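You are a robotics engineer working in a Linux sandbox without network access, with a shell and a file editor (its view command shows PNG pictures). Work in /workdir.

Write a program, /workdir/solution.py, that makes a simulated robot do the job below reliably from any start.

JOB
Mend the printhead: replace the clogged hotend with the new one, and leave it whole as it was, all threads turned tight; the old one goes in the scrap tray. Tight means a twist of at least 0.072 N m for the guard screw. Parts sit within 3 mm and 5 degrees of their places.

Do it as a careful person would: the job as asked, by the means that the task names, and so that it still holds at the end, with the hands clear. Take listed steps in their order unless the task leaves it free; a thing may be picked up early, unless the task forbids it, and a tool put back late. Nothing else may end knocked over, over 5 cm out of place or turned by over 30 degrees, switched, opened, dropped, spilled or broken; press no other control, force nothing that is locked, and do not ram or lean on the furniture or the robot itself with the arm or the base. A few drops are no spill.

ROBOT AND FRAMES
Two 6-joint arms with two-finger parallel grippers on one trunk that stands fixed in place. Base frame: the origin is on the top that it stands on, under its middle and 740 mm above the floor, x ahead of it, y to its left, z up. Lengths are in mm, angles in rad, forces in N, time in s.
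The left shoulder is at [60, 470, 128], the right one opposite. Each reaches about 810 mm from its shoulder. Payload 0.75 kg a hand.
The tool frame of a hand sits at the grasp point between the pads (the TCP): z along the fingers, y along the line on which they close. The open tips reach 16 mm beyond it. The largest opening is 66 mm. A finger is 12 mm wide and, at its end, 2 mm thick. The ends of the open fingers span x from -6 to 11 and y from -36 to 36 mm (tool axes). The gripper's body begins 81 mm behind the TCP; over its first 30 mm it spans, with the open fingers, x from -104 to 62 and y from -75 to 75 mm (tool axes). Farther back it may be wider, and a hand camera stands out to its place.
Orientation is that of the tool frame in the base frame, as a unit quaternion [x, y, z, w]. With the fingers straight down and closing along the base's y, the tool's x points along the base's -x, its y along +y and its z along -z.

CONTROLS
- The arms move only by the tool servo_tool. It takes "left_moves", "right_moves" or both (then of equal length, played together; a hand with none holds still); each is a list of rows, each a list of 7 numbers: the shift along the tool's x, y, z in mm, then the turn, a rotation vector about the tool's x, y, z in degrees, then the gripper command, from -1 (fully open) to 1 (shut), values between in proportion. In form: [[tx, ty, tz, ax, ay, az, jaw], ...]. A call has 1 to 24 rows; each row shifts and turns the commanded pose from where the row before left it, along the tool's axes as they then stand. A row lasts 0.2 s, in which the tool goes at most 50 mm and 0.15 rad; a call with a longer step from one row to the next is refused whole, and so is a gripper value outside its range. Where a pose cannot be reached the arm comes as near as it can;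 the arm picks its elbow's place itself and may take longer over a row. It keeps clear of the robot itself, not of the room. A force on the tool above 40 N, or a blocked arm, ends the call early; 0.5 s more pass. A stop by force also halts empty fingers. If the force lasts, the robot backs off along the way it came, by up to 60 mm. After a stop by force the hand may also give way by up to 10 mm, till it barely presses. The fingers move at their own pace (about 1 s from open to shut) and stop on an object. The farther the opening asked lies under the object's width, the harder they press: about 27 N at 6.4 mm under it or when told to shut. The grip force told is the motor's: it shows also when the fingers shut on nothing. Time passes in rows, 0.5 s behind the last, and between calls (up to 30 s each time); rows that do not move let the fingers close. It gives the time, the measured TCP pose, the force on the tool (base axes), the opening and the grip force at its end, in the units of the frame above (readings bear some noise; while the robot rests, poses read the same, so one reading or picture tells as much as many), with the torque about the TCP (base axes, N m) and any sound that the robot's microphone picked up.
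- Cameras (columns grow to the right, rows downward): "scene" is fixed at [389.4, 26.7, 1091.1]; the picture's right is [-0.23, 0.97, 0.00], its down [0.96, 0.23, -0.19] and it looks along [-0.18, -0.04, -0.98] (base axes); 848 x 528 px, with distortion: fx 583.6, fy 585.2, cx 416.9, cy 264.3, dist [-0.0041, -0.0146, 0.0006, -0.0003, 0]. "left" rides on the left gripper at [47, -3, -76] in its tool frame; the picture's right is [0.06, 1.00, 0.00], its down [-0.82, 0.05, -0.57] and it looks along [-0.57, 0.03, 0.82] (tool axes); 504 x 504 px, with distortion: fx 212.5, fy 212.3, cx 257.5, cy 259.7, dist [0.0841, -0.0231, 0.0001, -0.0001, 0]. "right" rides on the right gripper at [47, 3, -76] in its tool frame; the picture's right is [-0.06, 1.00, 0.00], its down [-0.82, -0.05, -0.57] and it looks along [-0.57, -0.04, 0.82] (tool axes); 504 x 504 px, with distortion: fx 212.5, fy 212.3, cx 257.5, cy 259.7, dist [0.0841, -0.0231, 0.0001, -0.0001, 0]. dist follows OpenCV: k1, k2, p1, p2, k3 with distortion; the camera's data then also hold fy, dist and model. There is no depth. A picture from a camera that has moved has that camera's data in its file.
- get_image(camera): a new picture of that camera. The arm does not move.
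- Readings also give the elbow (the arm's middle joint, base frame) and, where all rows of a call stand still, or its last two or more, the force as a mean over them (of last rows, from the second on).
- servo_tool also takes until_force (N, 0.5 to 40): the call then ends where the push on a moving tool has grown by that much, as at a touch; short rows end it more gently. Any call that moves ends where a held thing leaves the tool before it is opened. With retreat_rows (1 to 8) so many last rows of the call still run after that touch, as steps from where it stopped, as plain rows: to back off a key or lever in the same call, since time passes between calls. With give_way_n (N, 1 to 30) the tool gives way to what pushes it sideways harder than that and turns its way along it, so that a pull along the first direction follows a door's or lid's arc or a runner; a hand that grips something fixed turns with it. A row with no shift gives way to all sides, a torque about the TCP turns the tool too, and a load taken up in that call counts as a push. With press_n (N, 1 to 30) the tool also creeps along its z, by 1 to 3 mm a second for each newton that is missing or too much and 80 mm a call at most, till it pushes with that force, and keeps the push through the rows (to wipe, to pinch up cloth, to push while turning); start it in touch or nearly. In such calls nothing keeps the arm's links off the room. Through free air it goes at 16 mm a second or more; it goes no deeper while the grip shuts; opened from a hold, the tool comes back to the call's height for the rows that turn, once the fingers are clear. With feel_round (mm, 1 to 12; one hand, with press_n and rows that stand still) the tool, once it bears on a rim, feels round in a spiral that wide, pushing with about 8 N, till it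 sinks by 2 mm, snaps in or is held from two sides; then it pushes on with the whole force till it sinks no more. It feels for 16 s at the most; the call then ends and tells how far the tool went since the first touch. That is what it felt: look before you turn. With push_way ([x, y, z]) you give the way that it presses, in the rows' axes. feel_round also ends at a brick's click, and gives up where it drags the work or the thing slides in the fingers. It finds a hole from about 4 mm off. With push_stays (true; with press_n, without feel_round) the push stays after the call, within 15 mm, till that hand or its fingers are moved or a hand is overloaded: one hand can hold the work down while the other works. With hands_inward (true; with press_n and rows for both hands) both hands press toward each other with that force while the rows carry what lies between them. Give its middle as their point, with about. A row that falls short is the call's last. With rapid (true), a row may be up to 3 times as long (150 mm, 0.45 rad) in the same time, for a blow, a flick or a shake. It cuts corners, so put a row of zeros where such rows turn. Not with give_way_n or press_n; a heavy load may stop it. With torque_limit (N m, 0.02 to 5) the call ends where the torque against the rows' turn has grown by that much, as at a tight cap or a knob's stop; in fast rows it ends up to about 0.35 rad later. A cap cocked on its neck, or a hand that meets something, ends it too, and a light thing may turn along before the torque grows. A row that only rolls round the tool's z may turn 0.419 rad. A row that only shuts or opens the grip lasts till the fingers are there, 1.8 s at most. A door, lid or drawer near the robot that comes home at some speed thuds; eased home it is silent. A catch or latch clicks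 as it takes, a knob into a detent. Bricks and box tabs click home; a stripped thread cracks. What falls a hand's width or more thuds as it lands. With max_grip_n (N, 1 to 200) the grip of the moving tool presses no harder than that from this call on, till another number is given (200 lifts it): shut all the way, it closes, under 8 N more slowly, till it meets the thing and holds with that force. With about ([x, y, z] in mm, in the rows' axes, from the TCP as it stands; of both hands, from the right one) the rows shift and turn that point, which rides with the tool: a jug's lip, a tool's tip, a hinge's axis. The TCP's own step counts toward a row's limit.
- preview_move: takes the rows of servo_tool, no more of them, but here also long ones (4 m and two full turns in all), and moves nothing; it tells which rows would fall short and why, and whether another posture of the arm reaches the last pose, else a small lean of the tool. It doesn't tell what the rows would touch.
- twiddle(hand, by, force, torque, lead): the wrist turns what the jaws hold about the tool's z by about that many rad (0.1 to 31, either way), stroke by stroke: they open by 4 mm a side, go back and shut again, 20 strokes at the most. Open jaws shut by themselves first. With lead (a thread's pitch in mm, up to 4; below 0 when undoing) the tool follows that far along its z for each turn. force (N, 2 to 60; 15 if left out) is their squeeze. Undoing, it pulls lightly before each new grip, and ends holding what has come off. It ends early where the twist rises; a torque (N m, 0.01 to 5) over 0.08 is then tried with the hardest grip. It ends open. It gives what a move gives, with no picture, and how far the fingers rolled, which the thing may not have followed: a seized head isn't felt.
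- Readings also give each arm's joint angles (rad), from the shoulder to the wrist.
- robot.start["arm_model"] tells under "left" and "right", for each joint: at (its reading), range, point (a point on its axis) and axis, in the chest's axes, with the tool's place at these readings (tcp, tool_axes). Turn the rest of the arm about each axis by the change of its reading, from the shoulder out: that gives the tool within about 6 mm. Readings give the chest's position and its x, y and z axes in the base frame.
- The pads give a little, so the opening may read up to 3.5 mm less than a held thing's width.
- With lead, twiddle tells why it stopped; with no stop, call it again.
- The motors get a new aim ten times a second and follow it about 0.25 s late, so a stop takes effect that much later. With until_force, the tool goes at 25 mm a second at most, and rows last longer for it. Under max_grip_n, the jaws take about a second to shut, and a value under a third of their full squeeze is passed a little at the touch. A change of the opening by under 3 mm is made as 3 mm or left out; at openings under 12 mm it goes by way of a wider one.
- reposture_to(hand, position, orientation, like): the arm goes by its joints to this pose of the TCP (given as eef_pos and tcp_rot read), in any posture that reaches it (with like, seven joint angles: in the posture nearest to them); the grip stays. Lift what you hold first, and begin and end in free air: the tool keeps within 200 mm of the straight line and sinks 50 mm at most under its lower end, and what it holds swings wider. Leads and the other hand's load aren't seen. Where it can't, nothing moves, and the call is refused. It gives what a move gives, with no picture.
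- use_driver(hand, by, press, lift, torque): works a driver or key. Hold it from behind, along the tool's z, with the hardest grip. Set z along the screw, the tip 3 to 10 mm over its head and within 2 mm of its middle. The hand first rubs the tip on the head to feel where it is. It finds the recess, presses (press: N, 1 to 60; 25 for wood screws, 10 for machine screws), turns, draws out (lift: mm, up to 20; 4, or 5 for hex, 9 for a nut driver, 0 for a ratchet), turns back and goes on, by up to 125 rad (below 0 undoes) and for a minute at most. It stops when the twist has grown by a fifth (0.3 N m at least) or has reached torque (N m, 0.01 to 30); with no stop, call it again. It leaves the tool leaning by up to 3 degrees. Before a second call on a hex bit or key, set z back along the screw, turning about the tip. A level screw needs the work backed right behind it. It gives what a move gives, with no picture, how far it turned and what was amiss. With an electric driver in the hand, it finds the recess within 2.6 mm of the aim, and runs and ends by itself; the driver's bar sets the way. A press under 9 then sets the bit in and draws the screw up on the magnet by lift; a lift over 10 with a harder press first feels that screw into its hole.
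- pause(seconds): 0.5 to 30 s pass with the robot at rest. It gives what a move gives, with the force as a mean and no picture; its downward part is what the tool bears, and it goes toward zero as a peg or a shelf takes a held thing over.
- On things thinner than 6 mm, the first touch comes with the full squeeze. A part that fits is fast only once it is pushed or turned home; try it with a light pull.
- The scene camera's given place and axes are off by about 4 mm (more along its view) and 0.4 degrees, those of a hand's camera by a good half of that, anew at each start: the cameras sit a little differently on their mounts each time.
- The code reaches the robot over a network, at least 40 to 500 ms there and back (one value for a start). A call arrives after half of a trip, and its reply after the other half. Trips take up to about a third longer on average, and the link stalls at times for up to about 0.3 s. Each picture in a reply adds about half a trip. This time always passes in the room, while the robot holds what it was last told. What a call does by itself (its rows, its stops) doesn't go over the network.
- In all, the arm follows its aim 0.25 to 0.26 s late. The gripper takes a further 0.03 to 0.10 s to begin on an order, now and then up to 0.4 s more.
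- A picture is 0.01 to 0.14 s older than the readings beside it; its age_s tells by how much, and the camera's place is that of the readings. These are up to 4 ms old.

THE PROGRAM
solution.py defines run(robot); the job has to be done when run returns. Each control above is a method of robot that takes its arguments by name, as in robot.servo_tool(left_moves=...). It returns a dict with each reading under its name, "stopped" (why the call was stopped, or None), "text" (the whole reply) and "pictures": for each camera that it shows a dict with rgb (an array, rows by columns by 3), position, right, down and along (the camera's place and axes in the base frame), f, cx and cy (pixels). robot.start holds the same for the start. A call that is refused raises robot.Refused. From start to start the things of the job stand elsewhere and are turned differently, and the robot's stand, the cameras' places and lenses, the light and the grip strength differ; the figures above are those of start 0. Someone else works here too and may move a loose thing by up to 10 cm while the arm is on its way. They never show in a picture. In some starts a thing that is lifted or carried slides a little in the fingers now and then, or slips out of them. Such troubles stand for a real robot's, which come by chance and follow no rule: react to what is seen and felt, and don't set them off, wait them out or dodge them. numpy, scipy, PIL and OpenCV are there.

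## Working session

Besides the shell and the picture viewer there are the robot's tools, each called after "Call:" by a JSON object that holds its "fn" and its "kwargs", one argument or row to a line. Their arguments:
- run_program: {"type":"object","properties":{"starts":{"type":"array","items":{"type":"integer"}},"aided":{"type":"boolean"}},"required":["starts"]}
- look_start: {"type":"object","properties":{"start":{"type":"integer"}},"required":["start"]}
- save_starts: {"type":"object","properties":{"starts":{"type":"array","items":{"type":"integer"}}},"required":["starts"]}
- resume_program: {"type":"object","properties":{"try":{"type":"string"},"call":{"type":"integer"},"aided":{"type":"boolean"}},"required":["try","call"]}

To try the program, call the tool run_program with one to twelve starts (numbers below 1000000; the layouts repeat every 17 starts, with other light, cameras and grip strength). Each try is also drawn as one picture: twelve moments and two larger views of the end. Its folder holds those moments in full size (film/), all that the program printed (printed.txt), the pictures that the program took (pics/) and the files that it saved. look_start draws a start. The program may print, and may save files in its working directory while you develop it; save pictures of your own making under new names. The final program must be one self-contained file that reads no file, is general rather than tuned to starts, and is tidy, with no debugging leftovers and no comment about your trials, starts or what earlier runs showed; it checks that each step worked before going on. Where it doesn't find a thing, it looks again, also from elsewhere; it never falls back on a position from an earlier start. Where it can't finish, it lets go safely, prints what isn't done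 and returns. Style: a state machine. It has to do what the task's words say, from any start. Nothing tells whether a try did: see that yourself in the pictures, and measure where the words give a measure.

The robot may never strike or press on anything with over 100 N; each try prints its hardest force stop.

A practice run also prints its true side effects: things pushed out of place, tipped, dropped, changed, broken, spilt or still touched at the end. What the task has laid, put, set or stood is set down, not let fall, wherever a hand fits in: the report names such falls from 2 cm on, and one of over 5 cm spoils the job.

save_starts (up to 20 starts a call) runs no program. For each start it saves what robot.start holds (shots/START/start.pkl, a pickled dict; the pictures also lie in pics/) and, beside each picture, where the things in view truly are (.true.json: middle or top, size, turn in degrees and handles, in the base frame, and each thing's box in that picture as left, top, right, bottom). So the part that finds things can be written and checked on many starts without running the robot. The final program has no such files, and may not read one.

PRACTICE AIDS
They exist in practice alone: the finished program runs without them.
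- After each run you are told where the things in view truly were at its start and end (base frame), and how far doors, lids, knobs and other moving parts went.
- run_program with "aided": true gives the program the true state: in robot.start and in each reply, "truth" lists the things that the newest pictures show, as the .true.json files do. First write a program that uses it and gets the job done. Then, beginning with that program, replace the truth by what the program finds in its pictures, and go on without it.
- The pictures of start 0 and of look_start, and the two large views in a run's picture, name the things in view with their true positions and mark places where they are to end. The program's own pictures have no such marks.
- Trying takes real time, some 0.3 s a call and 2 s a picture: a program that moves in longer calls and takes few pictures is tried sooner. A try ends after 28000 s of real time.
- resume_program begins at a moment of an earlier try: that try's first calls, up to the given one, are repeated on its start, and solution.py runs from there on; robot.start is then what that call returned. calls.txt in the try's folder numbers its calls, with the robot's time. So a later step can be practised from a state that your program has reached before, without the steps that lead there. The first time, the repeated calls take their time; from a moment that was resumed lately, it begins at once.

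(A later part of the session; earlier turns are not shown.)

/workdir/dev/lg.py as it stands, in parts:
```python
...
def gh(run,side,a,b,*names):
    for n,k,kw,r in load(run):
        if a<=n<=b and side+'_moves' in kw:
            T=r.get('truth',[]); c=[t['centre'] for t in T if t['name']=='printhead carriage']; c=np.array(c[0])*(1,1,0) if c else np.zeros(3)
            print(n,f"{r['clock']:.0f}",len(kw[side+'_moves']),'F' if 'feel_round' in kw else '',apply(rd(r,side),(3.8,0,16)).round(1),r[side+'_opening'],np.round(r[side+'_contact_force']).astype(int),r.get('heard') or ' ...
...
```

```bash
cd /workdir && cat src/40_arm.py | sed -n 1,319p
```

```text
# --------------------------------------------------------------------------- the arms

UPPER_ARM, ELBOW_OFFSET, FOREARM, HAND = np.hypot(60, 300), np.arctan2(60, 300), 300.0, 199.8
FULL_OPENING = 66.0
HAND_BALLS = [(0, 0, -96, 35), (45, 0, -90, 28), (-45, 0, -100, 28), (-76, 0, -108, 30), (0, 0, -135, 38), (0, 0, -170, 35)]
JOINT_SAG = np.array([0, -0.012, -0.011, 0, -0.002, 0])
JOINT_PLAY = np.array([0.004, 0.0105, 0.008, 0.003, 0.0025, 0.006])
JOINT_STIFFNESS = np.array([240.0, 240.0, 240.0, 75.0, 75.0, 15.0]) * 1000


def jaw_for(opening):
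    return float(np.clip(1 - 2 * opening / FULL_OPENING, -1, 1))


def path_between(start, end, step, turn_step=0.11):
    """Evenly spaced poses along the straight way from start to end, end included."""
    turn = turn_of(inverse(start) @ end)
    count = int(max(1, np.ceil(norm(end[:3, 3] - start[:3, 3]) / step), np.ceil(norm(turn) / turn_step)))
    return [pose(start[:3, 3] + (end[:3, 3] - start[:3, 3]) * share, (start @ pose(turn=turn * share))[:3, :3])
            for share in np.arange(1, count + 1) / count]


class Arm:
    """One arm: its kinematics, what its readings are off by, and moves to true poses."""

    def __init__(self, robot, side):
        self.robot, self.side = robot, side
        model = robot.start["arm_model"][side]
        self.shoulder = np.array(model["point"][1]) + robot.start["chest position"]
        self.sense = np.sign(model["axis"][0][2])
        self.limits = np.delete(model["range"], 2, 0)
        self.note(robot.start)
        self.command = self.read.copy()
        self.jaw = jaw_for(self.opening)
        self.mount = inverse(self.read) @ Picture(robot.start["pictures"][side]).camera
        self.other = None
        self.errors = np.zeros(12)
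        self.stand_doubt = np.array([4, 4, 2, 0.003, 0.003, 0.003])
        self.sightings = []
        self.slack = np.zeros(6)
        self.slack_pose = self.read
        self.weight = 0.0
        self.lag = np.c_[JOINT_SAG, JOINT_PLAY]
        self.way, self.trim = np.zeros(6), np.zeros(3)
        self.lag_doubt = np.tile(np.diag([0.004, 0.002]) ** 2, (6, 1, 1))

    # ---- kinematics

    def links(self, q):
        """The elbow's and the wrist's place and the tool's pose at joint angles q."""
        base = spin(Z, self.sense * q[0])[:3, :3]
        elbow = self.shoulder + base @ [np.sin(q[1] + ELBOW_OFFSET), 0, np.cos(q[1] + ELBOW_OFFSET)] * UPPER_ARM
        forearm = base @ spin(Y, q[1] + q[2])[:3, :3]
        wrist = elbow + forearm[:, 2] * FOREARM
        turn = forearm @ (spin(Z, self.sense * q[3]) @ spin(Y, q[4]) @ spin(Z, self.sense * q[5]))[:3, :3]
        return elbow, wrist, pose(wrist + turn[:, 2] * HAND, turn)

    def forward(self, q):
        return self.links(q)[2]

    def slopes(self, q, point=(0, 0, 0)):
        """How a point of the tool moves with each joint."""
        return np.column_stack([apply(self.forward(q + nudge) - self.forward(q), point) for nudge in np.eye(6) * 1e-4]) * 1e4

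    def joints(self, tool):
        """Joint angles for a tool pose, elbow up; stretched out toward it if it is too far."""
        wrist = tool[:3, 3] - tool[:3, 2] * HAND - self.shoulder
        heading = np.arctan2(wrist[1], wrist[0])
        bend = np.arccos(np.clip((wrist @ wrist - UPPER_ARM ** 2 - FOREARM ** 2) / (2 * UPPER_ARM * FOREARM), -1, 1))
        lean = np.arctan2(norm(wrist[:2]), wrist[2]) - np.arctan2(FOREARM * np.sin(bend), UPPER_ARM + FOREARM * np.cos(bend))
        rest = (spin(Z, heading) @ spin(Y, lean + bend))[:3, :3].T @ tool[:3, :3]
        return np.array([self.sense * heading, lean - ELBOW_OFFSET, bend + ELBOW_OFFSET,
                         self.sense * np.arctan2(rest[1, 2], rest[0, 2]), np.arccos(np.clip(rest[2, 2], -1, 1)),
                         self.sense * np.arctan2(rest[2, 1], -rest[2, 0])])

    def heading(self, point):
        return np.arctan2(point[1] - self.shoulder[1], point[0] - self.shoulder[0])

    def reaches(self, tool):
        """Whether the arm gets to a true pose with room to spare in all joints, and without a straight wrist."""
        q = self.joints(tool)
        read = q - self.errors[:6]
        return bool((read > self.limits[:, 0] + 0.04).all() and (read < self.limits[:, 1] - 0.04).all()
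                    and q[2] > ELBOW_OFFSET + 0.42 and q[4] > 0.25 and abs(q[3]) < 1.7)

    def balls(self, q, opening=None):
        """The fingers (ten balls), the hand and the forearm at joint angles q, as rows of x, y, z and radius."""
        half = (self.opening if opening is None else opening) / 2
        pairs = np.array([(2.5, half + 2, 10, 6), (2, half + 6, -8, 12), (0, half + 12, -35, 17), (0, half + 14, -62, 22),
                          (0, 50, -96, 28)])
        hand = np.vstack([pairs, pairs * (1, -1, 1, 1), HAND_BALLS])
        elbow, wrist, tool = self.links(q)
        return np.vstack([np.c_[apply(tool, hand[:, :3]), hand[:, 3]], np.c_[np.linspace(wrist, elbow, 7), np.full(7, 36)]])

    def trunk_balls(self, q):
        """The arm's foot and its upper arm, likewise."""
        foot = np.c_[self.shoulder - [(0, 0, 75), (0, 0, 10)], [80, 100]]
        return np.vstack([foot, np.c_[np.linspace(self.shoulder, self.links(q)[0], 7), np.full(7, 36)]])

    # ---- from readings to true poses and back

    def note(self, reply):
        """Takes in the readings of a reply. The joints tell the hand's turn more steadily than its quaternion does."""
        self.reply = reply
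        self.read = pose(reply[self.side + "_eef_pos"], self.forward(np.delete(reply[self.side + "_joint angles"], 2))[:3, :3])
        self.opening = reply[self.side + "_opening"]
        self.heard = reply.get("heard") or ""

    def call(self, control, **arguments):
        reply = control(**arguments)
        self.note(reply)
        self.other.note(reply)

    def modelled(self, read, errors):
        return from_twist(errors[6:]) @ self.forward(self.joints(read) + errors[:6])

    def true(self, read=None):
        """The true pose at a reading: joint and base errors, and near the last sighting what these left over."""
        read = self.read if read is None else read
        apart = twist_of(inverse(self.slack_pose) @ read)
        nearness = np.exp(-(norm(apart[:3]) / 120) ** 2 - (norm(apart[3:]) / 0.8) ** 2)
        return self.modelled(read, self.errors) @ from_twist(self.slack * nearness)

    @property
    def pose(self):
        return self.true()

    def reading_for(self, target):
        read = target
        for _ in range(5):
            read = read @ inverse(self.true(read)) @ target
        return read

    def sighted(self, tool, covariance):
        """Takes in that the tool was seen to be truly at this pose."""
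        whiten = np.linalg.inv(np.linalg.cholesky(covariance + np.diag([0.6] * 3 + [0.003] * 3) ** 2))
        others = [s for s in self.sightings if norm(twist_of(inverse(s[0]) @ self.read) * (1, 1, 1, 100, 100, 100)) > 20]
        self.sightings = others[-24:] + [(self.read, tool, whiten)]
        sigma = np.r_[0.008, 0.012, 0.015, 0.05, 0.05, 0.05, self.stand_doubt]

        def misses(errors):
            return np.concatenate([w @ twist_of(inverse(self.modelled(r, errors)) @ t) for r, t, w in self.sightings]
                                  + [errors / sigma])

        for _ in range(2 if len(self.sightings) < 3 else 1):
            miss = misses(self.errors)
            slopes = np.column_stack([misses(self.errors + nudge) - miss for nudge in np.diag(sigma * 1e-3)]) * 1e3
            self.errors = self.errors - np.linalg.lstsq(slopes, miss, rcond=None)[0] * sigma
        self.slack = twist_of(inverse(self.modelled(self.read, self.errors)) @ tool)
        self.slack_pose = self.read

    def anchor(self):
        """Moves the frame of the sightings onto the arm's own stand, and gives that change."""
        change = inverse(level(from_twist(self.errors[6:]), 0))
        self.sightings = [(read, change @ tool, whiten) for read, tool, whiten in self.sightings]
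        self.errors[6:] = twist_of(change @ from_twist(self.errors[6:]))
        return change

    # ---- the hand's camera

    def picture(self, blank=True):
        self.call(self.robot.pause, seconds=0.5)
        picture = Picture(self.robot.get_image(camera=self.side)["pictures"][self.side])
        picture.camera = self.pose @ self.mount
        if blank:
            blank_fingers(picture, self.mount, self.opening)
        return picture

    def facing(self, point, turn, tilt, distance, aside=14):
        """The pose from which the camera sees a point aside of the fingers' way. The angles are in degrees."""
        tool = leaning((0, 0, 0), self.heading(point) + turn * DEG, tilt * DEG)
        return shift(*(point - apply(tool, self.mount[:3, 3] + distance * spin(Y, -aside * DEG)[:3, 2]))) @ tool

    def calibrate_camera(self):
        """Finds where the camera truly sits on the hand from the outline of the fingers."""
        picture, fingers, given = self.picture(blank=False), finger_shape(self.opening), self.mount

        def mount(x):
            return shift(*x[:3]) @ given @ pose(turn=x[3:])

        steps = np.arange(-8, 8.1, 1)
        places = grid(steps, steps, steps)
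        scores = contrast(picture, fingers, [inverse(given) @ shift(*-place) for place in places], 0.9)
        fit = Fit(picture, lambda x: [(fingers, inverse(mount(x)))], [3, 3, 3, 0.003, 0.003, 0.003], (3, 2, 1.5),
                  np.r_[places[scores.argmax()], 0, 0, 0])
        if fit.share[0] > 0.8:
            self.mount = mount(fit.x)
        return fit.share[0] > 0.8

    # ---- moving
    # A joint trails its command by a sag and, with the way that it last turned, by its play: both are learnt.

    def send(self, commands, opening=None, **options):
        """Plays commanded poses, a row each or more where they lie far apart."""
        if opening is not None:
            self.jaw = jaw_for(opening)
        commands = [part for start, end in zip([self.command] + commands, commands) for part in path_between(start, end, 48, 0.14)]
        for first in range(0, len(commands), 24):
            rows, command = [], self.command
            for following in commands[first:first + 24]:
                step, command = twist_of(inverse(command) @ following), following
                rows.append([*map(float, step[:3]), *map(float, step[3:] / DEG), self.jaw])
            self.call(self.robot.servo_tool, **{self.side + "_moves": rows}, **options)
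            self.command = command
            short = [f"the {key}" for key in self.reply if "out of reach" in key]
            why = self.reply["stopped"] or "".join(short)
            if why:
                self.hold()
                raise Trouble(why)

    def hold(self):
        """Commands the pose that the arm is in outright, where it is not known what the commanded pose has become."""
        self.command = self.aim(self.joints(self.read))
        with contextlib.suppress(self.robot.Refused):
            self.call(self.robot.reposture_to, hand=self.side, position=self.command[:3, 3].tolist(),
                      orientation=Rotation.from_matrix(self.command[:3, :3]).as_quat().tolist(),
                      like=self.reply[self.side + "_joint angles"])

    def bend(self, q, weight=None):
        """How far the joints yield to a weight in the hand."""
        return self.slopes(q)[2] * (self.weight if weight is None else weight) / JOINT_STIFFNESS

    def aim(self, q, way=0):
        """The command that brings the joints to q, turning the given ways."""
        return self.forward(q + self.lag[:, 0] + way * self.lag[:, 1] + self.bend(q))

    def follow(self, path, opening=None, touch=False, **options):
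        """Leads the joints through a list of angles. With touch, things may be in the way, and nothing is learnt."""
        at = self.joints(self.read)
        leg, commands = np.zeros(6), []
        for q in path:
            step = np.where(np.abs(q - at) > 0.0012, q - at, 0)
            leg, at = np.where(leg * step < 0, step, leg + step), at + step
            commands.append(self.aim(at, np.sign(leg)))
        self.send(commands, opening, **options)
        self.way = np.sign(leg)
        if not touch:
            self.learn_lag(self.way * (np.abs(leg) > 0.004))

    def move(self, target, step=25.0, **options):
        """Goes straight to a true pose, by so many mm a row."""
        self.follow([self.joints(tool) for tool in path_between(self.read, self.reading_for(target), step)], **options)

    def learn_lag(self, way):
        gap = wrap(self.joints(self.command) - self.joints(self.read)) - self.bend(self.joints(self.read))
        for joint, (lag, doubt) in enumerate(zip(self.lag, self.lag_doubt)):
            shares = np.array([1, way[joint]])
            miss = gap[joint] - lag @ shares
            if not way[joint]:
                miss = np.sign(miss) * max(0, abs(miss) - lag[1] - 0.002)
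            if miss:
                doubt += np.diag([0.0006 ** 2 + (abs(miss) > 0.009) * miss ** 2, 0.0002 ** 2])
                gain = doubt @ shares / (shares @ doubt @ shares + 0.0016 ** 2)
                lag += gain * miss
                doubt -= np.outer(gain, shares @ doubt)
        self.lag[:, 1] = np.clip(self.lag[:, 1], 0.5 * JOINT_PLAY, 1.8 * JOINT_PLAY)
        self.trim = np.zeros(3)

    def approach(self, target, run):
        """Comes to a true pose from the end of run, with a run-up in every joint, so that their friction acts the same each time."""
        wanted = self.reading_for(target)
        goal, above = self.joints(wanted), self.joints(shift(*run) @ wanted)
        along = unit(run) @ self.slopes(goal)
        way = np.sign(np.select([np.abs(above - goal) > 0.002, np.abs(along) > 20], [above - goal, along], (1, 1, 1, -1, 1, 1)))
        back = goal + way * np.maximum(np.abs(above - goal), 0.012)
        self.follow([back, back, (goal + above) / 2, goal], touch=True)

    def settle(self, target, within=0.5, tries=6, point=(0, 0, 0), run=10 * Z):
        """Comes down on a true pose again and again, trimming the aim, till a point of the tool ends where it should."""
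        for attempt in range(tries):
            self.approach(shift(*self.trim) @ target, run)
            miss = apply(target, point) - apply(self.pose, point)
            if norm(miss * (1, 1, 0.5)) < within:
                break
            self.trim = np.clip(self.trim + miss * max(0.45, 0.8 - 0.2 * attempt), -4, 4)

    def nudge(self, *offsets):
        """Shifts the command by each offset in turn, which leaves every joint's friction as it is."""
        self.send([shift(*offset) @ self.command for offset in offsets])

    def dip(self, depth, rows=1):
        """Lowers the hand by its shoulder alone, with the other joints slack, so that none of them slips and shifts it aside."""
        turn = -depth / self.slopes(self.joints(self.read))[2, 1] * np.eye(6)[1]
        start = self.joints(self.command) + (np.sign(turn) - self.way) * self.lag[:, 1]
        self.send([self.forward(q) for q in np.linspace(start, start + turn, rows + 1)[1:]])
        self.way = np.sign(turn)

    def dip_drift(self, depth):
        """How the fingertips move in a dip."""
        slope = self.slopes(self.joints(self.read), (0, 0, TIP))[:, 1]
        return -depth * slope / slope[2]

    def feel(self, width, force):
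        """Feels round on a rim for the way in, and pushes home."""
        self.call(self.robot.servo_tool, **{self.side + "_moves": [[0] * 6 + [self.jaw]] * 2}, press_n=force, feel_round=width)
        self.hold()

    def press(self, forces):
        """Pushes straight down with one force after the other, and keeps the hand upright and over its place."""
        home = self.read.copy()
        lead = wrap(self.joints(self.command) - self.joints(home))
        give = self.bend(self.joints(home), -1)
        for force in forces:
            goal = self.joints(shift(0, 0, self.read[2, 3] - home[2, 3]) @ home)
            lead += 0.7 * (goal - self.joints(self.read))
            self.send([self.forward(goal + lead + give * force)])
            yield force

    def ease(self):
        """Takes the push out of the command, so that the hand stays where it is when it lets go."""
        q = self.joints(self.read)
        lead = wrap(self.joints(self.command) - self.joints(self.aim(q)))
        self.send([self.aim(q, np.clip(lead / self.lag[:, 1], -0.8, 0.8))])

    def grip(self, opening, **options):
        self.send([self.command] * 2, opening, **options)
        return self.opening
```

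```bash
cd /workdir && cat src/50_bench.py
```

```text
# --------------------------------------------------------------------------- the bench: what is where

MARGIN, OWN_MARGIN = 22.0, 13.0
ON_TABLE = (3, 3, 1.5, 0.01, 0.01, 0.05)
SPOTTED = (8, 8, 2, 0.01, 0.01, 0.12)
IN_HAND = (1.5, 1.5, 1.5, 0.03, 0.03, 0.03)


def apart(these, those):
    """The least gap between two sets of balls."""
    return (np.linalg.norm(these[:, None, :3] - those[:, :3], axis=2) - these[:, 3:] - those[:, 3]).min()


class Thing:
    """A thing, where it is (in the base frame, or on a hand or another thing) and how well that is known.

    lies are its poses at rest on the table but for place and yaw, the upright one first. guises are
    (shape, change of pose) pairs that differ too little to be told apart from afar.
    """

    def __init__(self, name, shape, rest=0.0):
        self.name, self.shape = name, shape
        self.lies, self.guises = [shift(*-shape.mark[:2], rest)], []
        self.on = self.place = None
        self.fallen = self.unproven = False
        self.grip_play = np.ones(6)
        self.loosen(ON_TABLE)

    @property
    def pose(self):
        return self.place if self.on is None else self.on.pose @ self.place

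    @property
    def middle(self):
        return apply(self.pose, self.shape.mark)

    @property
    def vague(self):
        """Whether the thing has not been seen from close by where it now is."""
        return self.place is None or self.doubt[0, 0] > 5 ** 2

    @property
    def toppled(self):
        return self.on is None and self.place is not None and self.place[2, 2] < 0.8

    def grounded(self, frame):
        """The pose at rest on the table that is nearest to frame."""
        lie = max(self.lies, key=lambda lie: lie[2, :3] @ frame[2, :3])
        return level(frame @ inverse(lie), 0) @ lie

    def put(self, frame, on=None, doubt=ON_TABLE):
        self.on, self.place = on, frame if on is None else inverse(on.pose) @ frame
        self.loosen(doubt)

    def loosen(self, doubt):
        """Sets how far the pose may be off, along and about the thing's axes; alike for all if it is toppled."""
        doubt = np.repeat(np.reshape(doubt, (2, 3)).max(1), 3) if self.toppled else doubt
        self.doubt = np.diag(np.square(doubt, dtype=float))

    def widen(self, doubt):
        known = self.doubt
        self.loosen(doubt)
        self.doubt += known

    def likeness(self, picture):
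        """What, besides its outline, speaks for the thing lying as it is taken to."""
        return -0.1 * self.toppled

    def rides(self, *carriers):
        return self in carriers or self.on in carriers or (isinstance(self.on, Thing) and self.on.rides(*carriers))


class Room:
    """A map, made from pictures, of how far each spot lies from anything but bare table."""

    CORNER, STEP = np.array([-200.0, -480.0]), 4.0

    def __init__(self, pictures):
        xs, ys = (np.arange(low, high, self.STEP) for low, high in zip(self.CORNER, (500, 480)))
        cells = grid(xs, ys, [0.0]).reshape(len(xs), len(ys), 3)
        central = (np.abs(cells[..., 0] - 120) < 170) & (np.abs(cells[..., 1]) < 350)
        bare = np.zeros(central.shape, bool)
        for picture in pictures:
            shown = picture.shows(cells) & (apply(inverse(picture.camera), cells)[..., 2] > 30)
            colour = sample(picture.log, picture.pixels(cells)) @ np.transpose([PALE, GREEN, BRIGHT])
            off = np.abs(colour - np.median(colour[shown & central], axis=0))
            bare |= shown & (off < (0.17, 0.07, 0.6)).all(2)
        self.map = cv2.distanceTransform(np.uint8(np.pad(bare[1:-1, 1:-1], 1)), cv2.DIST_L2, 5) * self.STEP

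    def __call__(self, points):
        return sample(self.map, ((points[:, :2] - self.CORNER) / self.STEP)[:, ::-1])


class Route:
    """Plans an arm's way between two sets of joint angles. gap(q) tells how much room there is at each."""

    def __init__(self, arm, start, goal, gap):
        self.arm, self.start, self.goal, self.gap = arm, start, goal, gap
        self.ends = [(arm.forward(q), gap(q)) for q in (start, goal)]

    def steps(self, a, b):
        way = norm(self.arm.forward(a)[:3, 3] - self.arm.forward(b)[:3, 3])
        count = int(max(way / 28, np.abs(b - a)[:5].max() / 0.09, abs(b - a)[5] / 0.12)) + 1
        return list(np.linspace(a, b, count + 1)[1:]) if np.abs(b - a).max() > 1e-4 else []

    def clear(self, q, margin):
        """Whether there is that margin at q; near the ends of the way, about as much as there will do."""
        place = self.arm.forward(q)[:3, 3]
        return self.gap(q) > min(margin, *(gap + margin / 90 * norm(place - tool[:3, 3]) for tool, gap in self.ends)) - 3

    def raised(self, tool, height, inward):
        """Joint angles for a tool pose lifted to a height, and drawn toward the shoulder as far as it needs."""
        pull = unit(np.r_[self.arm.shoulder[:2] - tool[:2, 3], 0])
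        places = (shift(*(pull * way + Z * (height - tool[2, 3]))) @ tool for way in range(inward, inward + 200, 20))
        return self.arm.joints(next(filter(self.arm.reaches, places), tool))

    def over_the_top(self, margin):
        """The straight way, or the lowest one that goes up, across and down."""
        top = max(tool[2, 3] for tool, _ in self.ends)
        for rise, inward in ((None, 0), (0, 0), (30, 0), (70, 0), (30, 90), (130, 0), (130, 90), (200, 0), (200, 120)):
            corners = [self.raised(tool, top + rise, inward) for tool, _ in self.ends if rise is not None]
            stops = [self.start, *corners, self.goal]
            path = [q for a, b in zip(stops, stops[1:]) for q in self.steps(a, b)] or [self.goal]
            if all(self.clear(q, margin) for q in path):
                return path

    def roundabout(self, margin):
        """A way found by growing clear ways from both ends till two meet. The hand tilts little more than at the ends."""
        arm, dice, trees = self.arm, np.random.default_rng(0), ([[self.start]], [[self.goal]])
        most_tilt = max(tilt_of(tool) for tool, _ in self.ends) + 0.3

        def fit(q):
            return arm.reaches(arm.forward(q)) and tilt_of(arm.forward(q)) < most_tilt and self.clear(q, margin)

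        def nearest(tree, q):
            return min(tree, key=lambda way: norm((way[-1] - q) * (1, 1, 1, 0.4, 0.4, 0.2)))

        for turn in range(400):
            aim = self.start + (self.goal - self.start) * dice.random() + dice.normal(size=6) * (0.3, 0.4, 0.4, 0.1, 0.3, 0.2)
            way = nearest(trees[turn % 2], aim)
            grown = list(itertools.takewhile(fit, self.steps(way[-1], aim)))
            if grown:
                way = way + grown + grown[-1:]
                trees[turn % 2].append(way)
                other = nearest(trees[1 - turn % 2], way[-1])
                link = self.steps(way[-1], other[-1])
                if all(map(fit, link)):
                    return (way + link + other[::-1])[::1 - 2 * (turn % 2)]

    def plan(self):
        """A list of joint angles that leads from the start to the goal, or None."""
        ways = (find(margin) for margin in (MARGIN, 9) for find in (self.over_the_top, self.roundabout))
        return next(filter(None, ways), None)


class Bench:
    """Keeps track of the things, looks for them, and leads the arms among them."""

    def __init__(self, robot, arms, nest, things):
        self.robot, self.arms, self.nest, self.all = robot, arms, nest, things
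        self.scene_change = np.eye(4)

    @property
    def things(self):
        return [thing for thing in self.all if thing.place is not None]

    # ---- looking

    def scene_picture(self):
        picture = Picture(self.robot.get_image(camera="scene")["pictures"]["scene"])
        picture.camera = self.scene_change @ picture.camera
        return picture

    def observe(self, arm, *subjects, picture=None, hand=(1.2, 0.006)):
        """Fits the subjects, what they carry and, if the printhead is near, the hand's pose to a picture of the hand.

        Gives for each thing the share of its outline that was where the fit has it.
        """
        picture = picture or arm.picture()
        tool, to_camera = arm.pose, inverse(picture.camera)
        near_nest = norm(picture.camera[:3, 3] - self.nest.middle) < 340 and picture.shows(self.nest.pose[None, :3, 3])[0]
        drawn = [thing for thing in self.things if thing.rides(*subjects, *[self.nest] * int(near_nest))
                 and (thing.shape is not SCREW or thing in subjects)]
        roots = {arm: np.diag(np.repeat(hand, 3))} if near_nest else {}
        roots.update({thing: np.linalg.cholesky(thing.doubt + np.diag([0.08] * 3 + [0.001] * 3) ** 2)
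                      for thing in drawn if thing is not self.nest})
        slots = {item: slice(6 * k, 6 * k + 6) for k, item in enumerate(roots)}
        hands = {other: other.pose for other in self.arms}

        def change(item, x):
            return from_twist(roots[item] @ x[slots[item]]) if item in roots else np.eye(4)

        def pose_at(item, x):
            if isinstance(item, Arm):
                return hands[item] @ change(item, x)
            own = item.place @ about(item.shape.mark, change(item, x))
            return own if item.on is None else pose_at(item.on, x) @ own

        def scene(x):
            view = inverse(pose_at(arm, x) @ arm.mount)
            return [(thing.shape, view @ pose_at(thing, x)) for thing in drawn]

        start = np.zeros(6 * len(roots))
        for item, root in roots.items():
            shape, frame = (PRINTHEAD, self.nest.pose) if item is arm else (item.shape, item.pose)
            width = np.linalg.norm(root * np.array([1, 1, 1, 50, 50, 50])[:, None], 2)
            if width > 2.0:
                view = inverse(pose_at(arm, start) @ arm.mount)

                def frame_at(x):
                    if item is arm:
                        return inverse(tool @ from_twist(root @ x) @ arm.mount) @ frame
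                    return view @ frame @ about(shape.mark, from_twist(root @ x))

                start[slots[item]] = scatter(picture, shape, frame_at, width)
        blockers = [(thing.shape, to_camera @ thing.pose) for thing in self.things if thing not in drawn]
        fit = Fit(picture, scene, np.ones(len(start)), (7, 5, 3, 2, 1.5), start, blockers)
        shares = {thing: fit.hits[k] / max(fit.shown[k], 8) for k, thing in enumerate(drawn)}
        if near_nest and shares[self.nest] > 0.45 and fit.hits[drawn.index(self.nest)] > 20:
            arm.sighted(pose_at(arm, fit.x), roots[arm] @ fit.covariance[:6, :6] @ roots[arm].T)
        for thing in drawn:
            if thing in roots and shares[thing] > 0.45:
                thing.place = thing.place @ about(thing.shape.mark, change(thing, fit.x))
                thing.doubt = roots[thing] @ fit.covariance[slots[thing], slots[thing]] @ roots[thing].T
        return shares

    def spot(self, thing, pictures, span=None, shape=None):
        """Searches pictures for a thing on the table, everywhere or within span of its last place.

        A thing that was seen from close by and is still there keeps its pose.
        """
        region = {} if span is None else {"middle": thing.middle[:2], "span": (span, span)}
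        blockers = [(MAST, np.eye(4))] + [(other.shape, other.pose) for other in self.things if not other.rides(thing)]
        found = []
        for picture in pictures:
            for lie in thing.lies if thing.fallen else thing.lies[:1]:
                found += search(picture, shape or thing.shape, lie, blockers=blockers, **region)
            if any(sure > 0.7 - 0.08 * (span is None) for sure, _ in found):
                break

        def merit(pair):
            sure, frame = pair
            if thing.place is None:
                return sure
            way = norm(apply(frame, thing.shape.mark) - thing.middle)
            return sure - 0.03 * norm(turn_of(inverse(thing.pose) @ frame)) - min(way, 150) / 3000

        found = [pair for pair in found if pair[0] > 0.48]
        if found:
            frame = thing.grounded(max(found, key=merit)[1])
            if thing.vague or norm(apply(frame, thing.shape.mark) - thing.middle) > 25:
                thing.put(frame, doubt=SPOTTED)
                thing.unproven = bool(thing.guises)
        return bool(found)

    def lookouts(self):
        """Pictures from the scene camera, then from the free hands at one lookout after the other."""
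        yield self.scene_picture()
        for radius, turn in ((230, 0), (330, 0.45), (330, -0.4), (230, 0.9)):
            for arm in self.arms:
                if not self.load(arm) and self.travel(arm, self.perch(arm, radius, turn), must=False):
                    yield arm.picture()

    def find(self, thing, must=True, **options):
        if not self.spot(thing, self.lookouts(), **options) and must:
            raise Trouble(f"the {thing.name} is not to be seen")

    def sight(self, arm, thing, least=0.5):
        """Brings a thing on the table up to date from where the hand is. Tells whether it was about where it should be."""
        picture, before, known = arm.picture(), thing.pose, not thing.vague

        def way():
            return norm(thing.middle - apply(before, thing.shape.mark))

        share = self.observe(arm, thing, picture=picture)[thing]
        if share < 0.7:
            seen = thing.place, thing.doubt
            thing.loosen(SPOTTED)
            found = self.spot(thing, [picture], 140)
            unmoved = found and known and way() < 12
            if not found or unmoved or self.observe(arm, thing, picture=picture)[thing] < max(share + 0.1, 0.55):
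                thing.place, thing.doubt = seen
                if share < (0.3 if unmoved else least):
                    thing.loosen(SPOTTED)
                    raise Trouble(f"the {thing.name} is not where it was")
        if thing.unproven and norm(picture.camera[:3, 3] - thing.middle) < 165:
            self.tell_apart(arm, thing, picture)
        return way() < 8 and norm(turn_of(inverse(before) @ thing.pose)) < 0.12

    def tell_apart(self, arm, thing, picture):
        """Gives a thing that of its guises which fits a picture best, together with what it carries."""
        start, fits = thing.place, []
        for thing.shape, change in thing.guises:
            thing.put(start @ change)
            shares = self.observe(arm, thing, picture=picture)
            merit = sum(share for other, share in shares.items() if other.rides(thing)) + thing.likeness(picture)
            fits.append((merit, thing.shape, thing.place, thing.doubt))
        _, thing.shape, thing.place, thing.doubt = max(fits, key=lambda fit: fit[0])
        thing.unproven = False

    def face(self, thing):
        """Brings the camera of the nearer of the free hands that get there before a thing, and gives that arm."""
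        for arm in sorted(self.arms, key=lambda arm: norm(arm.shoulder - thing.middle)):
            views = ([arm.facing(thing.middle, turn, tilt, distance)]
                     for distance in (180, 230, 290) for tilt in (10, 30) for turn in (0, 40, -40))
            poses = None if self.load(arm) else self.choose(arm, views, 35, 15, ignore=[arm.other])
            if poses and self.travel(arm, poses[0], FULL_OPENING, must=False):
                return arm
        raise Trouble(f"no clear view of the {thing.name}")

    def visit(self, thing, **options):
        """Has a close look at a thing on the table."""
        self.sight(self.face(thing), thing, **options)

    # ---- moving among the things

    def load(self, arm):
        return [thing for thing in self.things if thing.rides(arm)]

    def carried(self, arm):
        """Points all over what a hand holds, in the tool's frame."""
        into = inverse(arm.pose)
        return np.vstack([np.zeros((0, 3))] + [apply(into @ thing.pose, thing.shape.points) for thing in self.load(arm)])

    def bulk(self, arm, q, opening=None, carried=None):
        """What a hand holds, the hand and its forearm at joint angles q, as balls."""
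        carried = self.carried(arm) if carried is None else carried
        return np.vstack([np.c_[apply(arm.forward(q), carried), np.full(len(carried), 1.0)], arm.balls(q, opening)])

    def clearance(self, arm, ignore=(), opening=None, table=True, laden=True):
        """A function that gives, for joint angles, the least gap between the arm with its load and all else."""
        carried = self.carried(arm) if laden else np.zeros((0, 3))
        obstacles = [(MAST, np.eye(4))] + [(thing.shape, inverse(thing.pose)) for thing in self.things
                                           if not thing.rides(arm, *ignore)]
        other = arm.other
        other_q = other.joints(other.pose)
        others = np.vstack([other.trunk_balls(other_q)] + [other.balls(other_q)] * (other not in ignore))

        def gap(q):
            balls = self.bulk(arm, q, opening, carried)
            gaps = [(shape.distance(apply(into, balls[:, :3])) - balls[:, 3]).min() for shape, into in obstacles]
            low = balls if table else balls[balls[:, 3] > 20]
            own = apart(balls[:-7], arm.trunk_balls(q)) - OWN_MARGIN
            return min(*gaps, own, apart(balls, others), (low[:, 2] - low[:, 3]).min())

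        return gap

    def choose(self, arm, options, good=MARGIN, least=4.0, **settings):
        """Of lists of poses, the first that the arm reaches with a good gap, or else the one with the best gap."""
        gap, best = self.clearance(arm, **settings), (least, None)
        for poses in options:
            if all(arm.reaches(tool) for tool in poses):
                room = min(gap(arm.joints(tool)) for tool in poses)
                if room >= good:
                    return poses
                if room > best[0]:
                    best = room, poses
        return best[1]

    def perch(self, arm, radius=230, turn=0.0):
        """A pose high over the arm's own side of the table, from which its camera overlooks the middle."""
        heading = arm.heading((200, 0)) - turn * np.sign(arm.heading((200, 0)))
        return leaning((*(arm.shoulder[:2] + radius * np.array([np.cos(heading), np.sin(heading)])), 330), heading, 0)

    def travel(self, arm, target, opening=None, must=True, meet=False):
        """Takes the hand to a true pose by a way that keeps clear of everything.

        Unless the two are to meet, the other hand first goes to its perch if it is in the way.
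        """
        other = arm.other
        start, goal = arm.joints(arm.pose), arm.joints(target)

        def between(q):
            return apart(self.bulk(arm, q), self.bulk(other, other.joints(other.pose)))

        perched = norm((other.pose - self.perch(other))[:3, 3]) < 30
        if not meet and not perched and min(map(between, np.linspace(start, goal, 6)[1:])) < MARGIN / 2:
            self.travel(other, self.perch(other), meet=True)
        gap = self.clearance(arm, opening=max(arm.opening, opening or 0))
        free = (meet or between(goal) > 0) and (must or gap(goal) >= 10)
        path = free and arm.reaches(target) and Route(arm, start, goal, gap).plan()
        if not path:
            if must:
                raise Trouble(f"the {arm.side} hand has no clear way")
            return False
        offsets = np.linspace(arm.joints(arm.read) - start, arm.joints(arm.reading_for(target)) - goal, len(path) + 1)[1:]
        arm.follow(np.array(path) + offsets, opening)
        return True
```

```bash
cd /workdir && cat dev/t2.sh; cat dev/lg.py | head -80; ls 086_start43; grep -n "Trouble\|STATE\|state" 086_start43/printed.txt | head -60
```

```text
#!/bin/bash
# compact trace: t2.sh run [from-pattern]
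f=$(ls -d /workdir/runs/$1*|head -1)/trace.txt
awk -v a=${2:-0} -v b=${3:-99999} '{if(match($0,/^\[[0-9]+\]/)){n=substr($0,2,RLENGTH-2)+0} if(n>=a&&n<=b)print}' $f | sed -E "s/\('H'.*//; s/array\(//g; s/\[[-0-9. ]+\] print:[0-9.]+ carri:[0-9.]+//; s/ +/ /g" | grep -v "spot tool\|spot scrap\|back_off\|map_room\|> remove" | cut -c1-${4:-170}
import pickle,sys,glob
sys.path.insert(0,'/workdir/dev')
from sn import *
def DIR(run): return sorted(glob.glob(f'/workdir/runs/{run}*'))[0]
def load(run): return pickle.load(open(DIR(run)+'/log.pkl','rb'))
def rd(r,s): return pose(r[s+'_eef_pos'],Rotation.from_quat(r[s+'_tcp_rot']).as_matrix())
def show(run,a,b,side,point=(0,0,0),names=()):
    for n,k,kw,r in load(run):
        if a<=n<=b and k!='get_image' and side+'_eef_pos' in r:
            mv=kw.get(side+'_moves'); q=np.delete(r[side+'_joint angles'],2)
            t=[(x.get('pivot') or x.get('centre')) for x in r.get('truth',[]) if any(m in x['name'] for m in names)]
            print(n,f"{r['clock']:.1f}",len(mv) if mv else '-',apply(rd(r,side),point).round(1),(q*1000).round().astype(int),np.round(r[side+'_contact_force']),r[side+'_opening'],r.get('heard') or '',*t)
def O(run,n):
    f=DIR(run)+f'/o_{n}.pkl'; p=snapload(f); p.d=pickle.load(open(f,'rb')); return p
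SH={'printhead':NEST,'carriage':CARRIAGE,'fan guard':GUARD,'fan duct':DUCT,'neck clamp':CLAMP,'clogged hotend':OLD_HOTEND,'new hotend':NEW_HOTEND,'small fan':FAN_HUB,'left guard screw':SCREW,'right guard screw':SCREW,'electric driver':DRIVER,'tool block':BLOCK,'scrap tray':TRAY,'leaflet':LEAFLET}
def ov(run,n,box=None,s=2,gamma=.7):
    p=O(run,n); return over(p,[(globals()[p.d['shapes'][k]] if 'shapes' in p.d else SH[k],p.d['placed'][k]) for k in p.d['drawn']],box,s,gamma)
def CK(run,n): return pickle.load(open(DIR(run)+f'/ck_{n}.pkl','rb'))
class _R:
    start=pickle.load(open('/workdir/shots/2/start.pkl','rb'))
def cmds(run,ckn,a,b,side,point=(0,0,0),ckrun=None):
    d=CK(ckrun or run,ckn); arm=Arm(_R,side); arm.__dict__.update(d['arms'][side=='right']); c=arm.command; ql=arm.joints(arm.read)
    for n,k,kw,r in load(run):
        if n<=ckn: continue
        mv=kw.get(side+'_moves')
        if mv:
            for m in mv: c=c@pose(m[:3],np.array(m[3:6])*DEG)
            R=rd(r,side)
            if a<=n<=b:
                q=np.delete(r[side+'_joint angles'],2); qc=arm.joints(c)
                print(n,len(mv),'tip',apply(R,point).round(1),'q',(q*1000).round().astype(int),'c-q',((qc-q)*1000).round().astype(int),'dq',((q-ql)*1000).round().astype(int),np.round(r[side+'_contact_force']))
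            ql=np.delete(r[side+'_joint angles'],2)
            if r.get('stopped'): c=R
def hist(run,side,a,b,*names):
    for n,k,kw,r in load(run):
        if a<=n<=b and k!='get_image':
            mv=np.array(kw.get(side+'_moves',[[0]*7]))
            if side+'_moves' not in kw: continue
            print(n,f"{r['clock']:.0f}",len(mv),'%.0f/%.0f'%(np.linalg.norm(mv[:,:3],axis=1).max(),np.linalg.norm(mv[:,3:6],axis=1).max()),apply(rd(r,side),(3.8,0,16)).round(1),'op',r[side+'_opening'],'gf',round(r[side+'_gripper_force']),np.round(r[side+'_contact_force']).astype(int),r.get('heard') or '',(r['stopped'] or '')[:18],*[(*map(int,t['centre']),int(t['yaw']),t['tilt']) for t in r.get('truth',[]) if 'centre' in t and any(m in t['name'] for m in names)])
def gh(run,side,a,b,*names):
    for n,k,kw,r in load(run):
        if a<=n<=b and side+'_moves' in kw:
            T=r.get('truth',[]); c=[t['centre'] for t in T if t['name']=='printhead carriage']; c=np.array(c[0])*(1,1,0) if c else np.zeros(3)
            print(n,f"{r['clock']:.0f}",len(kw[side+'_moves']),'F' if 'feel_round' in kw else '',apply(rd(r,side),(3.8,0,16)).round(1),r[side+'_opening'],np.round(r[side+'_contact_force']).astype(int),r.get('heard') or '',(r['stopped'] or '')[28:48],*[' '.join(map(str,(*(t['centre']-c).astype(int),'y%d'%t['yaw'],'t%d|'%t['tilt']))) for t in T if 'centre' in t and 'tilt' in t and any(m in t['name'] for m in names)], r['text'][r['text'].find('felt'):][:0] if 'text' in r else '')
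def JOB(run,n):
    folder=DIR(run)
    class R:
        start=pickle.load(open(folder+'/start.pkl','rb')); Refused=KeyError
    job=Job(R); d=CK(run,n); arms={a.side:a for a in job.arms}; th={t.name:t for t in job.bench.all}
    for a,v in zip(job.arms,d['arms']): a.__dict__.update(v)
    job.near=arms[d['near']]; job.far=job.near.other
    for k,v in d['things'].items():
        t=th[k]; t.place,t.doubt=v['place'],v['doubt']; t.on=v['on'] and (arms if v['on'][0]=='arm' else th)[v['on'][1]]
    job.room=Room.__new__(Room); job.room.map=d['room']; return jobls: cannot access '086_start43': No such file or directory
grep: 086_start43/printed.txt: No such file or directory
```

```bash
cd /workdir && ls runs | tail -12; ls runs/086_start43 | grep -v "^o_\|^ck_" | head; cat runs/086_start43/printed.txt | head -30; dev/t2.sh 086_start43 0 9999 140 | grep -n "==\|Trouble\|!!" | head -60
```

```text
084_start31
085_start31
086_start34
086_start35
086_start36
086_start37
086_start38
086_start39
086_start40
086_start41
086_start42
086_start43
calls.txt
film
film.png
log.pkl
pics
printed.txt
solution.py
start.pkl
trace.txt
Trouble: a screw does not hang in the guard
Trouble: a screw does not hang in the guard
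Trouble: a screw does not hang in the guard
Trouble: a screw does not hang in the guard
Trouble: a screw does not hang in the guard
Trouble: a screw does not hang in the guard
Trouble: a screw does not hang in the guard
Trouble: a screw does not hang in the guard
Not done: guard_on, tighten, finish
t 901.7 calls 685
1:=== survey call 0 t=0
8:=== calibrate call 12 t=19
21:=== unscrew call 48 t=74
23:=== take_driver call 48 t=74
56:=== take_driver call 137 t=198
58:=== stow_driver call 137 t=198
67:=== guard_off call 161 t=234
83:=== duct_off call 202 t=286
97:=== clamp_off call 232 t=330
111:=== old_out call 265 t=378
122:=== scrap call 299 t=414
137:=== new_in call 337 t=472
156:=== clamp_on call 379 t=521
173:=== duct_on call 414 t=577
184:[439] !! None stopped in row 2 (left hand): it sank and bears again, or is held from two sides; the commanded pose is now the measured one
191:=== fan_on call 449 t=617
193:=== guard_on call 451 t=619
215:[492] ## Trouble: a screw does not hang in the guard
216:=== recover call 492 t=664
220:=== guard_on call 503 t=674
229:[515] ## Trouble: a screw does not hang in the guard
230:=== recover call 515 t=690
234:=== guard_on call 526 t=701
247:[547] ## Trouble: a screw does not hang in the guard
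248:=== recover call 547 t=729
252:=== guard_on call 558 t=740
261:[570] ## Trouble: a screw does not hang in the guard
262:=== recover call 570 t=756
266:=== guard_on call 581 t=767
275:[592] ## Trouble: a screw does not hang in the guard
276:=== recover call 592 t=784
280:=== guard_on call 603 t=794
289:[615] ## Trouble: a screw does not hang in the guard
290:=== recover call 615 t=810
294:=== guard_on call 626 t=821
303:[639] ## Trouble: a screw does not hang in the guard
304:=== recover call 639 t=841
308:=== guard_on call 650 t=852
317:[661] ## Trouble: a screw does not hang in the guard
318:=== recover call 661 t=869
330:=== end call 685 t=902
```

```bash
cd /workdir && dev/t2.sh 086_start43 451 494 200; python3 -c "
import sys; sys.path.insert(0,'dev')
from lg import *
gh('086_start43','left',462,494,'guard')
"
```

```text
[451] obs l hoten:0.94 clamp:0.08 duct:0.80 fan:1.00 est[160.7 71.8 49.1] true[159. 70. 49.] y-90.5/-90.0 t0.1/0 
=== guard_on call 451 t=619
[451] t=619 > install fan guard
[451] t=619 > fetch left fan guard 
[451] t=619 > take left fan guard 0
[454] obs l hoten:0.58 clamp:0.60 duct:0.78 fan:0.88 guard:0.89 est[119.1 212.1 3.2] true[116. 210. 3.] y-90.5/-90.0 t0.4/0 
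[457] obs l hoten:0.63 clamp:0.58 duct:0.82 fan:0.81 guard:0.91 est[119.3 212.1 3.2] true[116. 210. 3.] y-90.5/-90.0 t0.5/0 
[463] obs l hoten:0.54 clamp:0.50 duct:0.58 fan:0.88 guard:0.99 est[118.9 211.5 39.4] true[116. 209. 39.] y-90.9/-91.0 t0.4/0 
[466] obs l hoten:0.00 clamp:0.00 duct:0.67 fan:0.00 guard:0.94 est[160.1 72. 78.8] true[158. 70. 79.] y-90.5/-90.0 t0.3/0 
[466] t=636 > land_guard
[466] t=636 > aim_screws 
[470] obs l hoten:0.00 clamp:0.04 duct:0.78 fan:0.00 guard:0.96 est[137.6 73.5 70.4] true[136. 72. 71.] y-90.6/-90.0 t0.4/0 
[474] obs l hoten:0.00 clamp:0.00 duct:1.00 fan:0.00 guard:0.93 screw:0.70 screw:0.90 est[162.9 71.9 64.7] true[161. 70. 65.] y-90.0/-90.0 t0.2/0 
 -> screw_misses [[-0.6, 0.5], [-0.4, 1.1]] h 11.2 -29 0 49 y-90 t0 | -27 0 65 y-90 t0 | -8 31 65 y62 t0 | -8 -29 65 y-65 t0
[480] obs l hoten:0.00 clamp:0.00 duct:0.67 fan:0.00 guard:0.91 screw:0.70 screw:0.90 est[163.7 71. 62. ] true[162. 69. 62.] y-90.3/-90.0 t0.1/0 
 -> screw_misses [[0.4, -0.4], [0.3, 0.1]] h 8.5 -29 0 49 y-90 t0 | -26 -1 62 y-90 t0 | -7 30 63 y62 t0 | -7 -30 62 y-65 t0
[483] obs l hoten:0.00 clamp:0.00 duct:0.92 fan:0.00 guard:0.68 screw:0.35 screw:0.85 est[163. 71.9 58.9] true[161. 70. 60.] y-90.8/-91.0 t1.3/3 
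 -> screw_misses [[8.6, 8.5], [-0.2, 0.7]] h 5.3 -29 0 49 y-91 t0 | -27 0 60 y-91 t3 | -6 26 67 y27 t66 | -7 -30 58 y-41 t0
 -> screws_in_posts False
[484] t=656 > aim_screws 
[488] obs l hoten:0.00 clamp:0.00 duct:0.67 fan:0.00 guard:0.90 est[137.5 73.6 73.5] true[136. 71. 74.] y-90.5/-90.0 t1.8/2 
[492] obs l hoten:0.00 clamp:0.00 duct:1.00 fan:0.00 guard:0.84 screw:0.30 screw:0.95 est[163.9 72. 65.9] true[162. 70. 66.] y-90.6/-90.0 t0.3/0 
 -> screw_misses [[8.6, 8.5], [0.6, 1.6]] h 12.5 -29 -1 49 y-91 t0 | -26 0 66 y-90 t0 | -5 26 72 y30 t63 | -6 -29 66 y-40 t0
[492] ## Trouble: a screw does not hang in the guard
=== recover call 492 t=664
464 635 9  [157.4  71.4  76.2] 50.9 [-4 10 -1]   -30 0 79 y-90 t0| -11 31 79 y62 t0| -11 -29 79 y-66 t0| 
467 637 1  [157.6  71.1  76.6] 50.9 [0 0 0]   -30 0 79 y-90 t0| -11 31 79 y62 t0| -11 -29 79 y-66 t0| 
468 638 3  [135.1  72.1  68.2] 50.9 [  3 -11   0]   -52 1 71 y-90 t0| -33 32 71 y62 t0| -33 -28 71 y-66 t0| 
471 641 3  [158.7  71.1  67.1] 50.9 [-4 10 -2]   -29 0 70 y-90 t0| -10 31 70 y62 t0| -10 -29 70 y-65 t0| 
472 643 4  [160.3  70.7  63.1] 50.9 [-1 -1  3]   -27 0 65 y-90 t0| -8 30 66 y62 t0| -8 -29 66 y-65 t0| 
475 646 4  [160.5  69.4  60.1] 50.9 [ 0 -1  3]   -27 -1 62 y-90 t0| -8 29 63 y62 t0| -8 -30 63 y-65 t0| 
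476 647 4  [161.1  70.4  60.7] 50.9 [ 0 -2  4]   -26 -1 63 y-90 t0| -7 30 64 y62 t0| -7 -30 64 y-65 t0| 
477 649 4  [161.3  70.5  60.8] 50.9 [-1 -1  3]   -26 -1 63 y-90 t0| -7 30 64 y62 t0| -7 -30 64 y-65 t0| 
478 650 4  [160.9  69.7  60.8] 50.9 [-1 -2  3]   -27 -1 63 y-90 t0| -8 29 63 y62 t0| -7 -30 63 y-65 t0| 
481 652 1  [161.   71.3  57.3] 51.1 [-2  7  0]   -27 0 60 y-91 t3| -6 23 68 y10 t89| -7 -30 58 y-41 t0| 
484 656 6  [161.5  69.4  63.3] 50.9 [ 1 -4 -4]   -26 -2 66 y-91 t2| -5 24 73 y28 t65| -7 -31 65 y-40 t2| 
485 657 2  [161.3  69.2  67.2] 50.9 [ 0  0 -6]   -26 -2 69 y-91 t2| -5 24 76 y28 t65| -7 -31 68 y-40 t2| 
486 658 3  [135.4  72.5  71.6] 50.9 [  3 -11  -1]   -52 1 74 y-90 t2| -31 27 81 y29 t65| -32 -28 73 y-40 t2| 
489 661 3  [158.4  70.4  69.5] 50.9 [ 0 -2  4]   -29 -1 72 y-90 t0| -8 25 78 y30 t63| -9 -30 72 y-40 t0| 
490 662 4  [162.   70.6  64.1] 50.9 [ 0 -2  3]   -26 -1 66 y-90 t0| -5 26 73 y30 t63| -6 -30 67 y-40 t0| 
493 665 1  [162.1  71.4  63.5] 50.9 [0 0 2]   -26 0 66 y-90 t1| -5 26 72 y30 t63| -6 -29 66 y-40 t1| 
```

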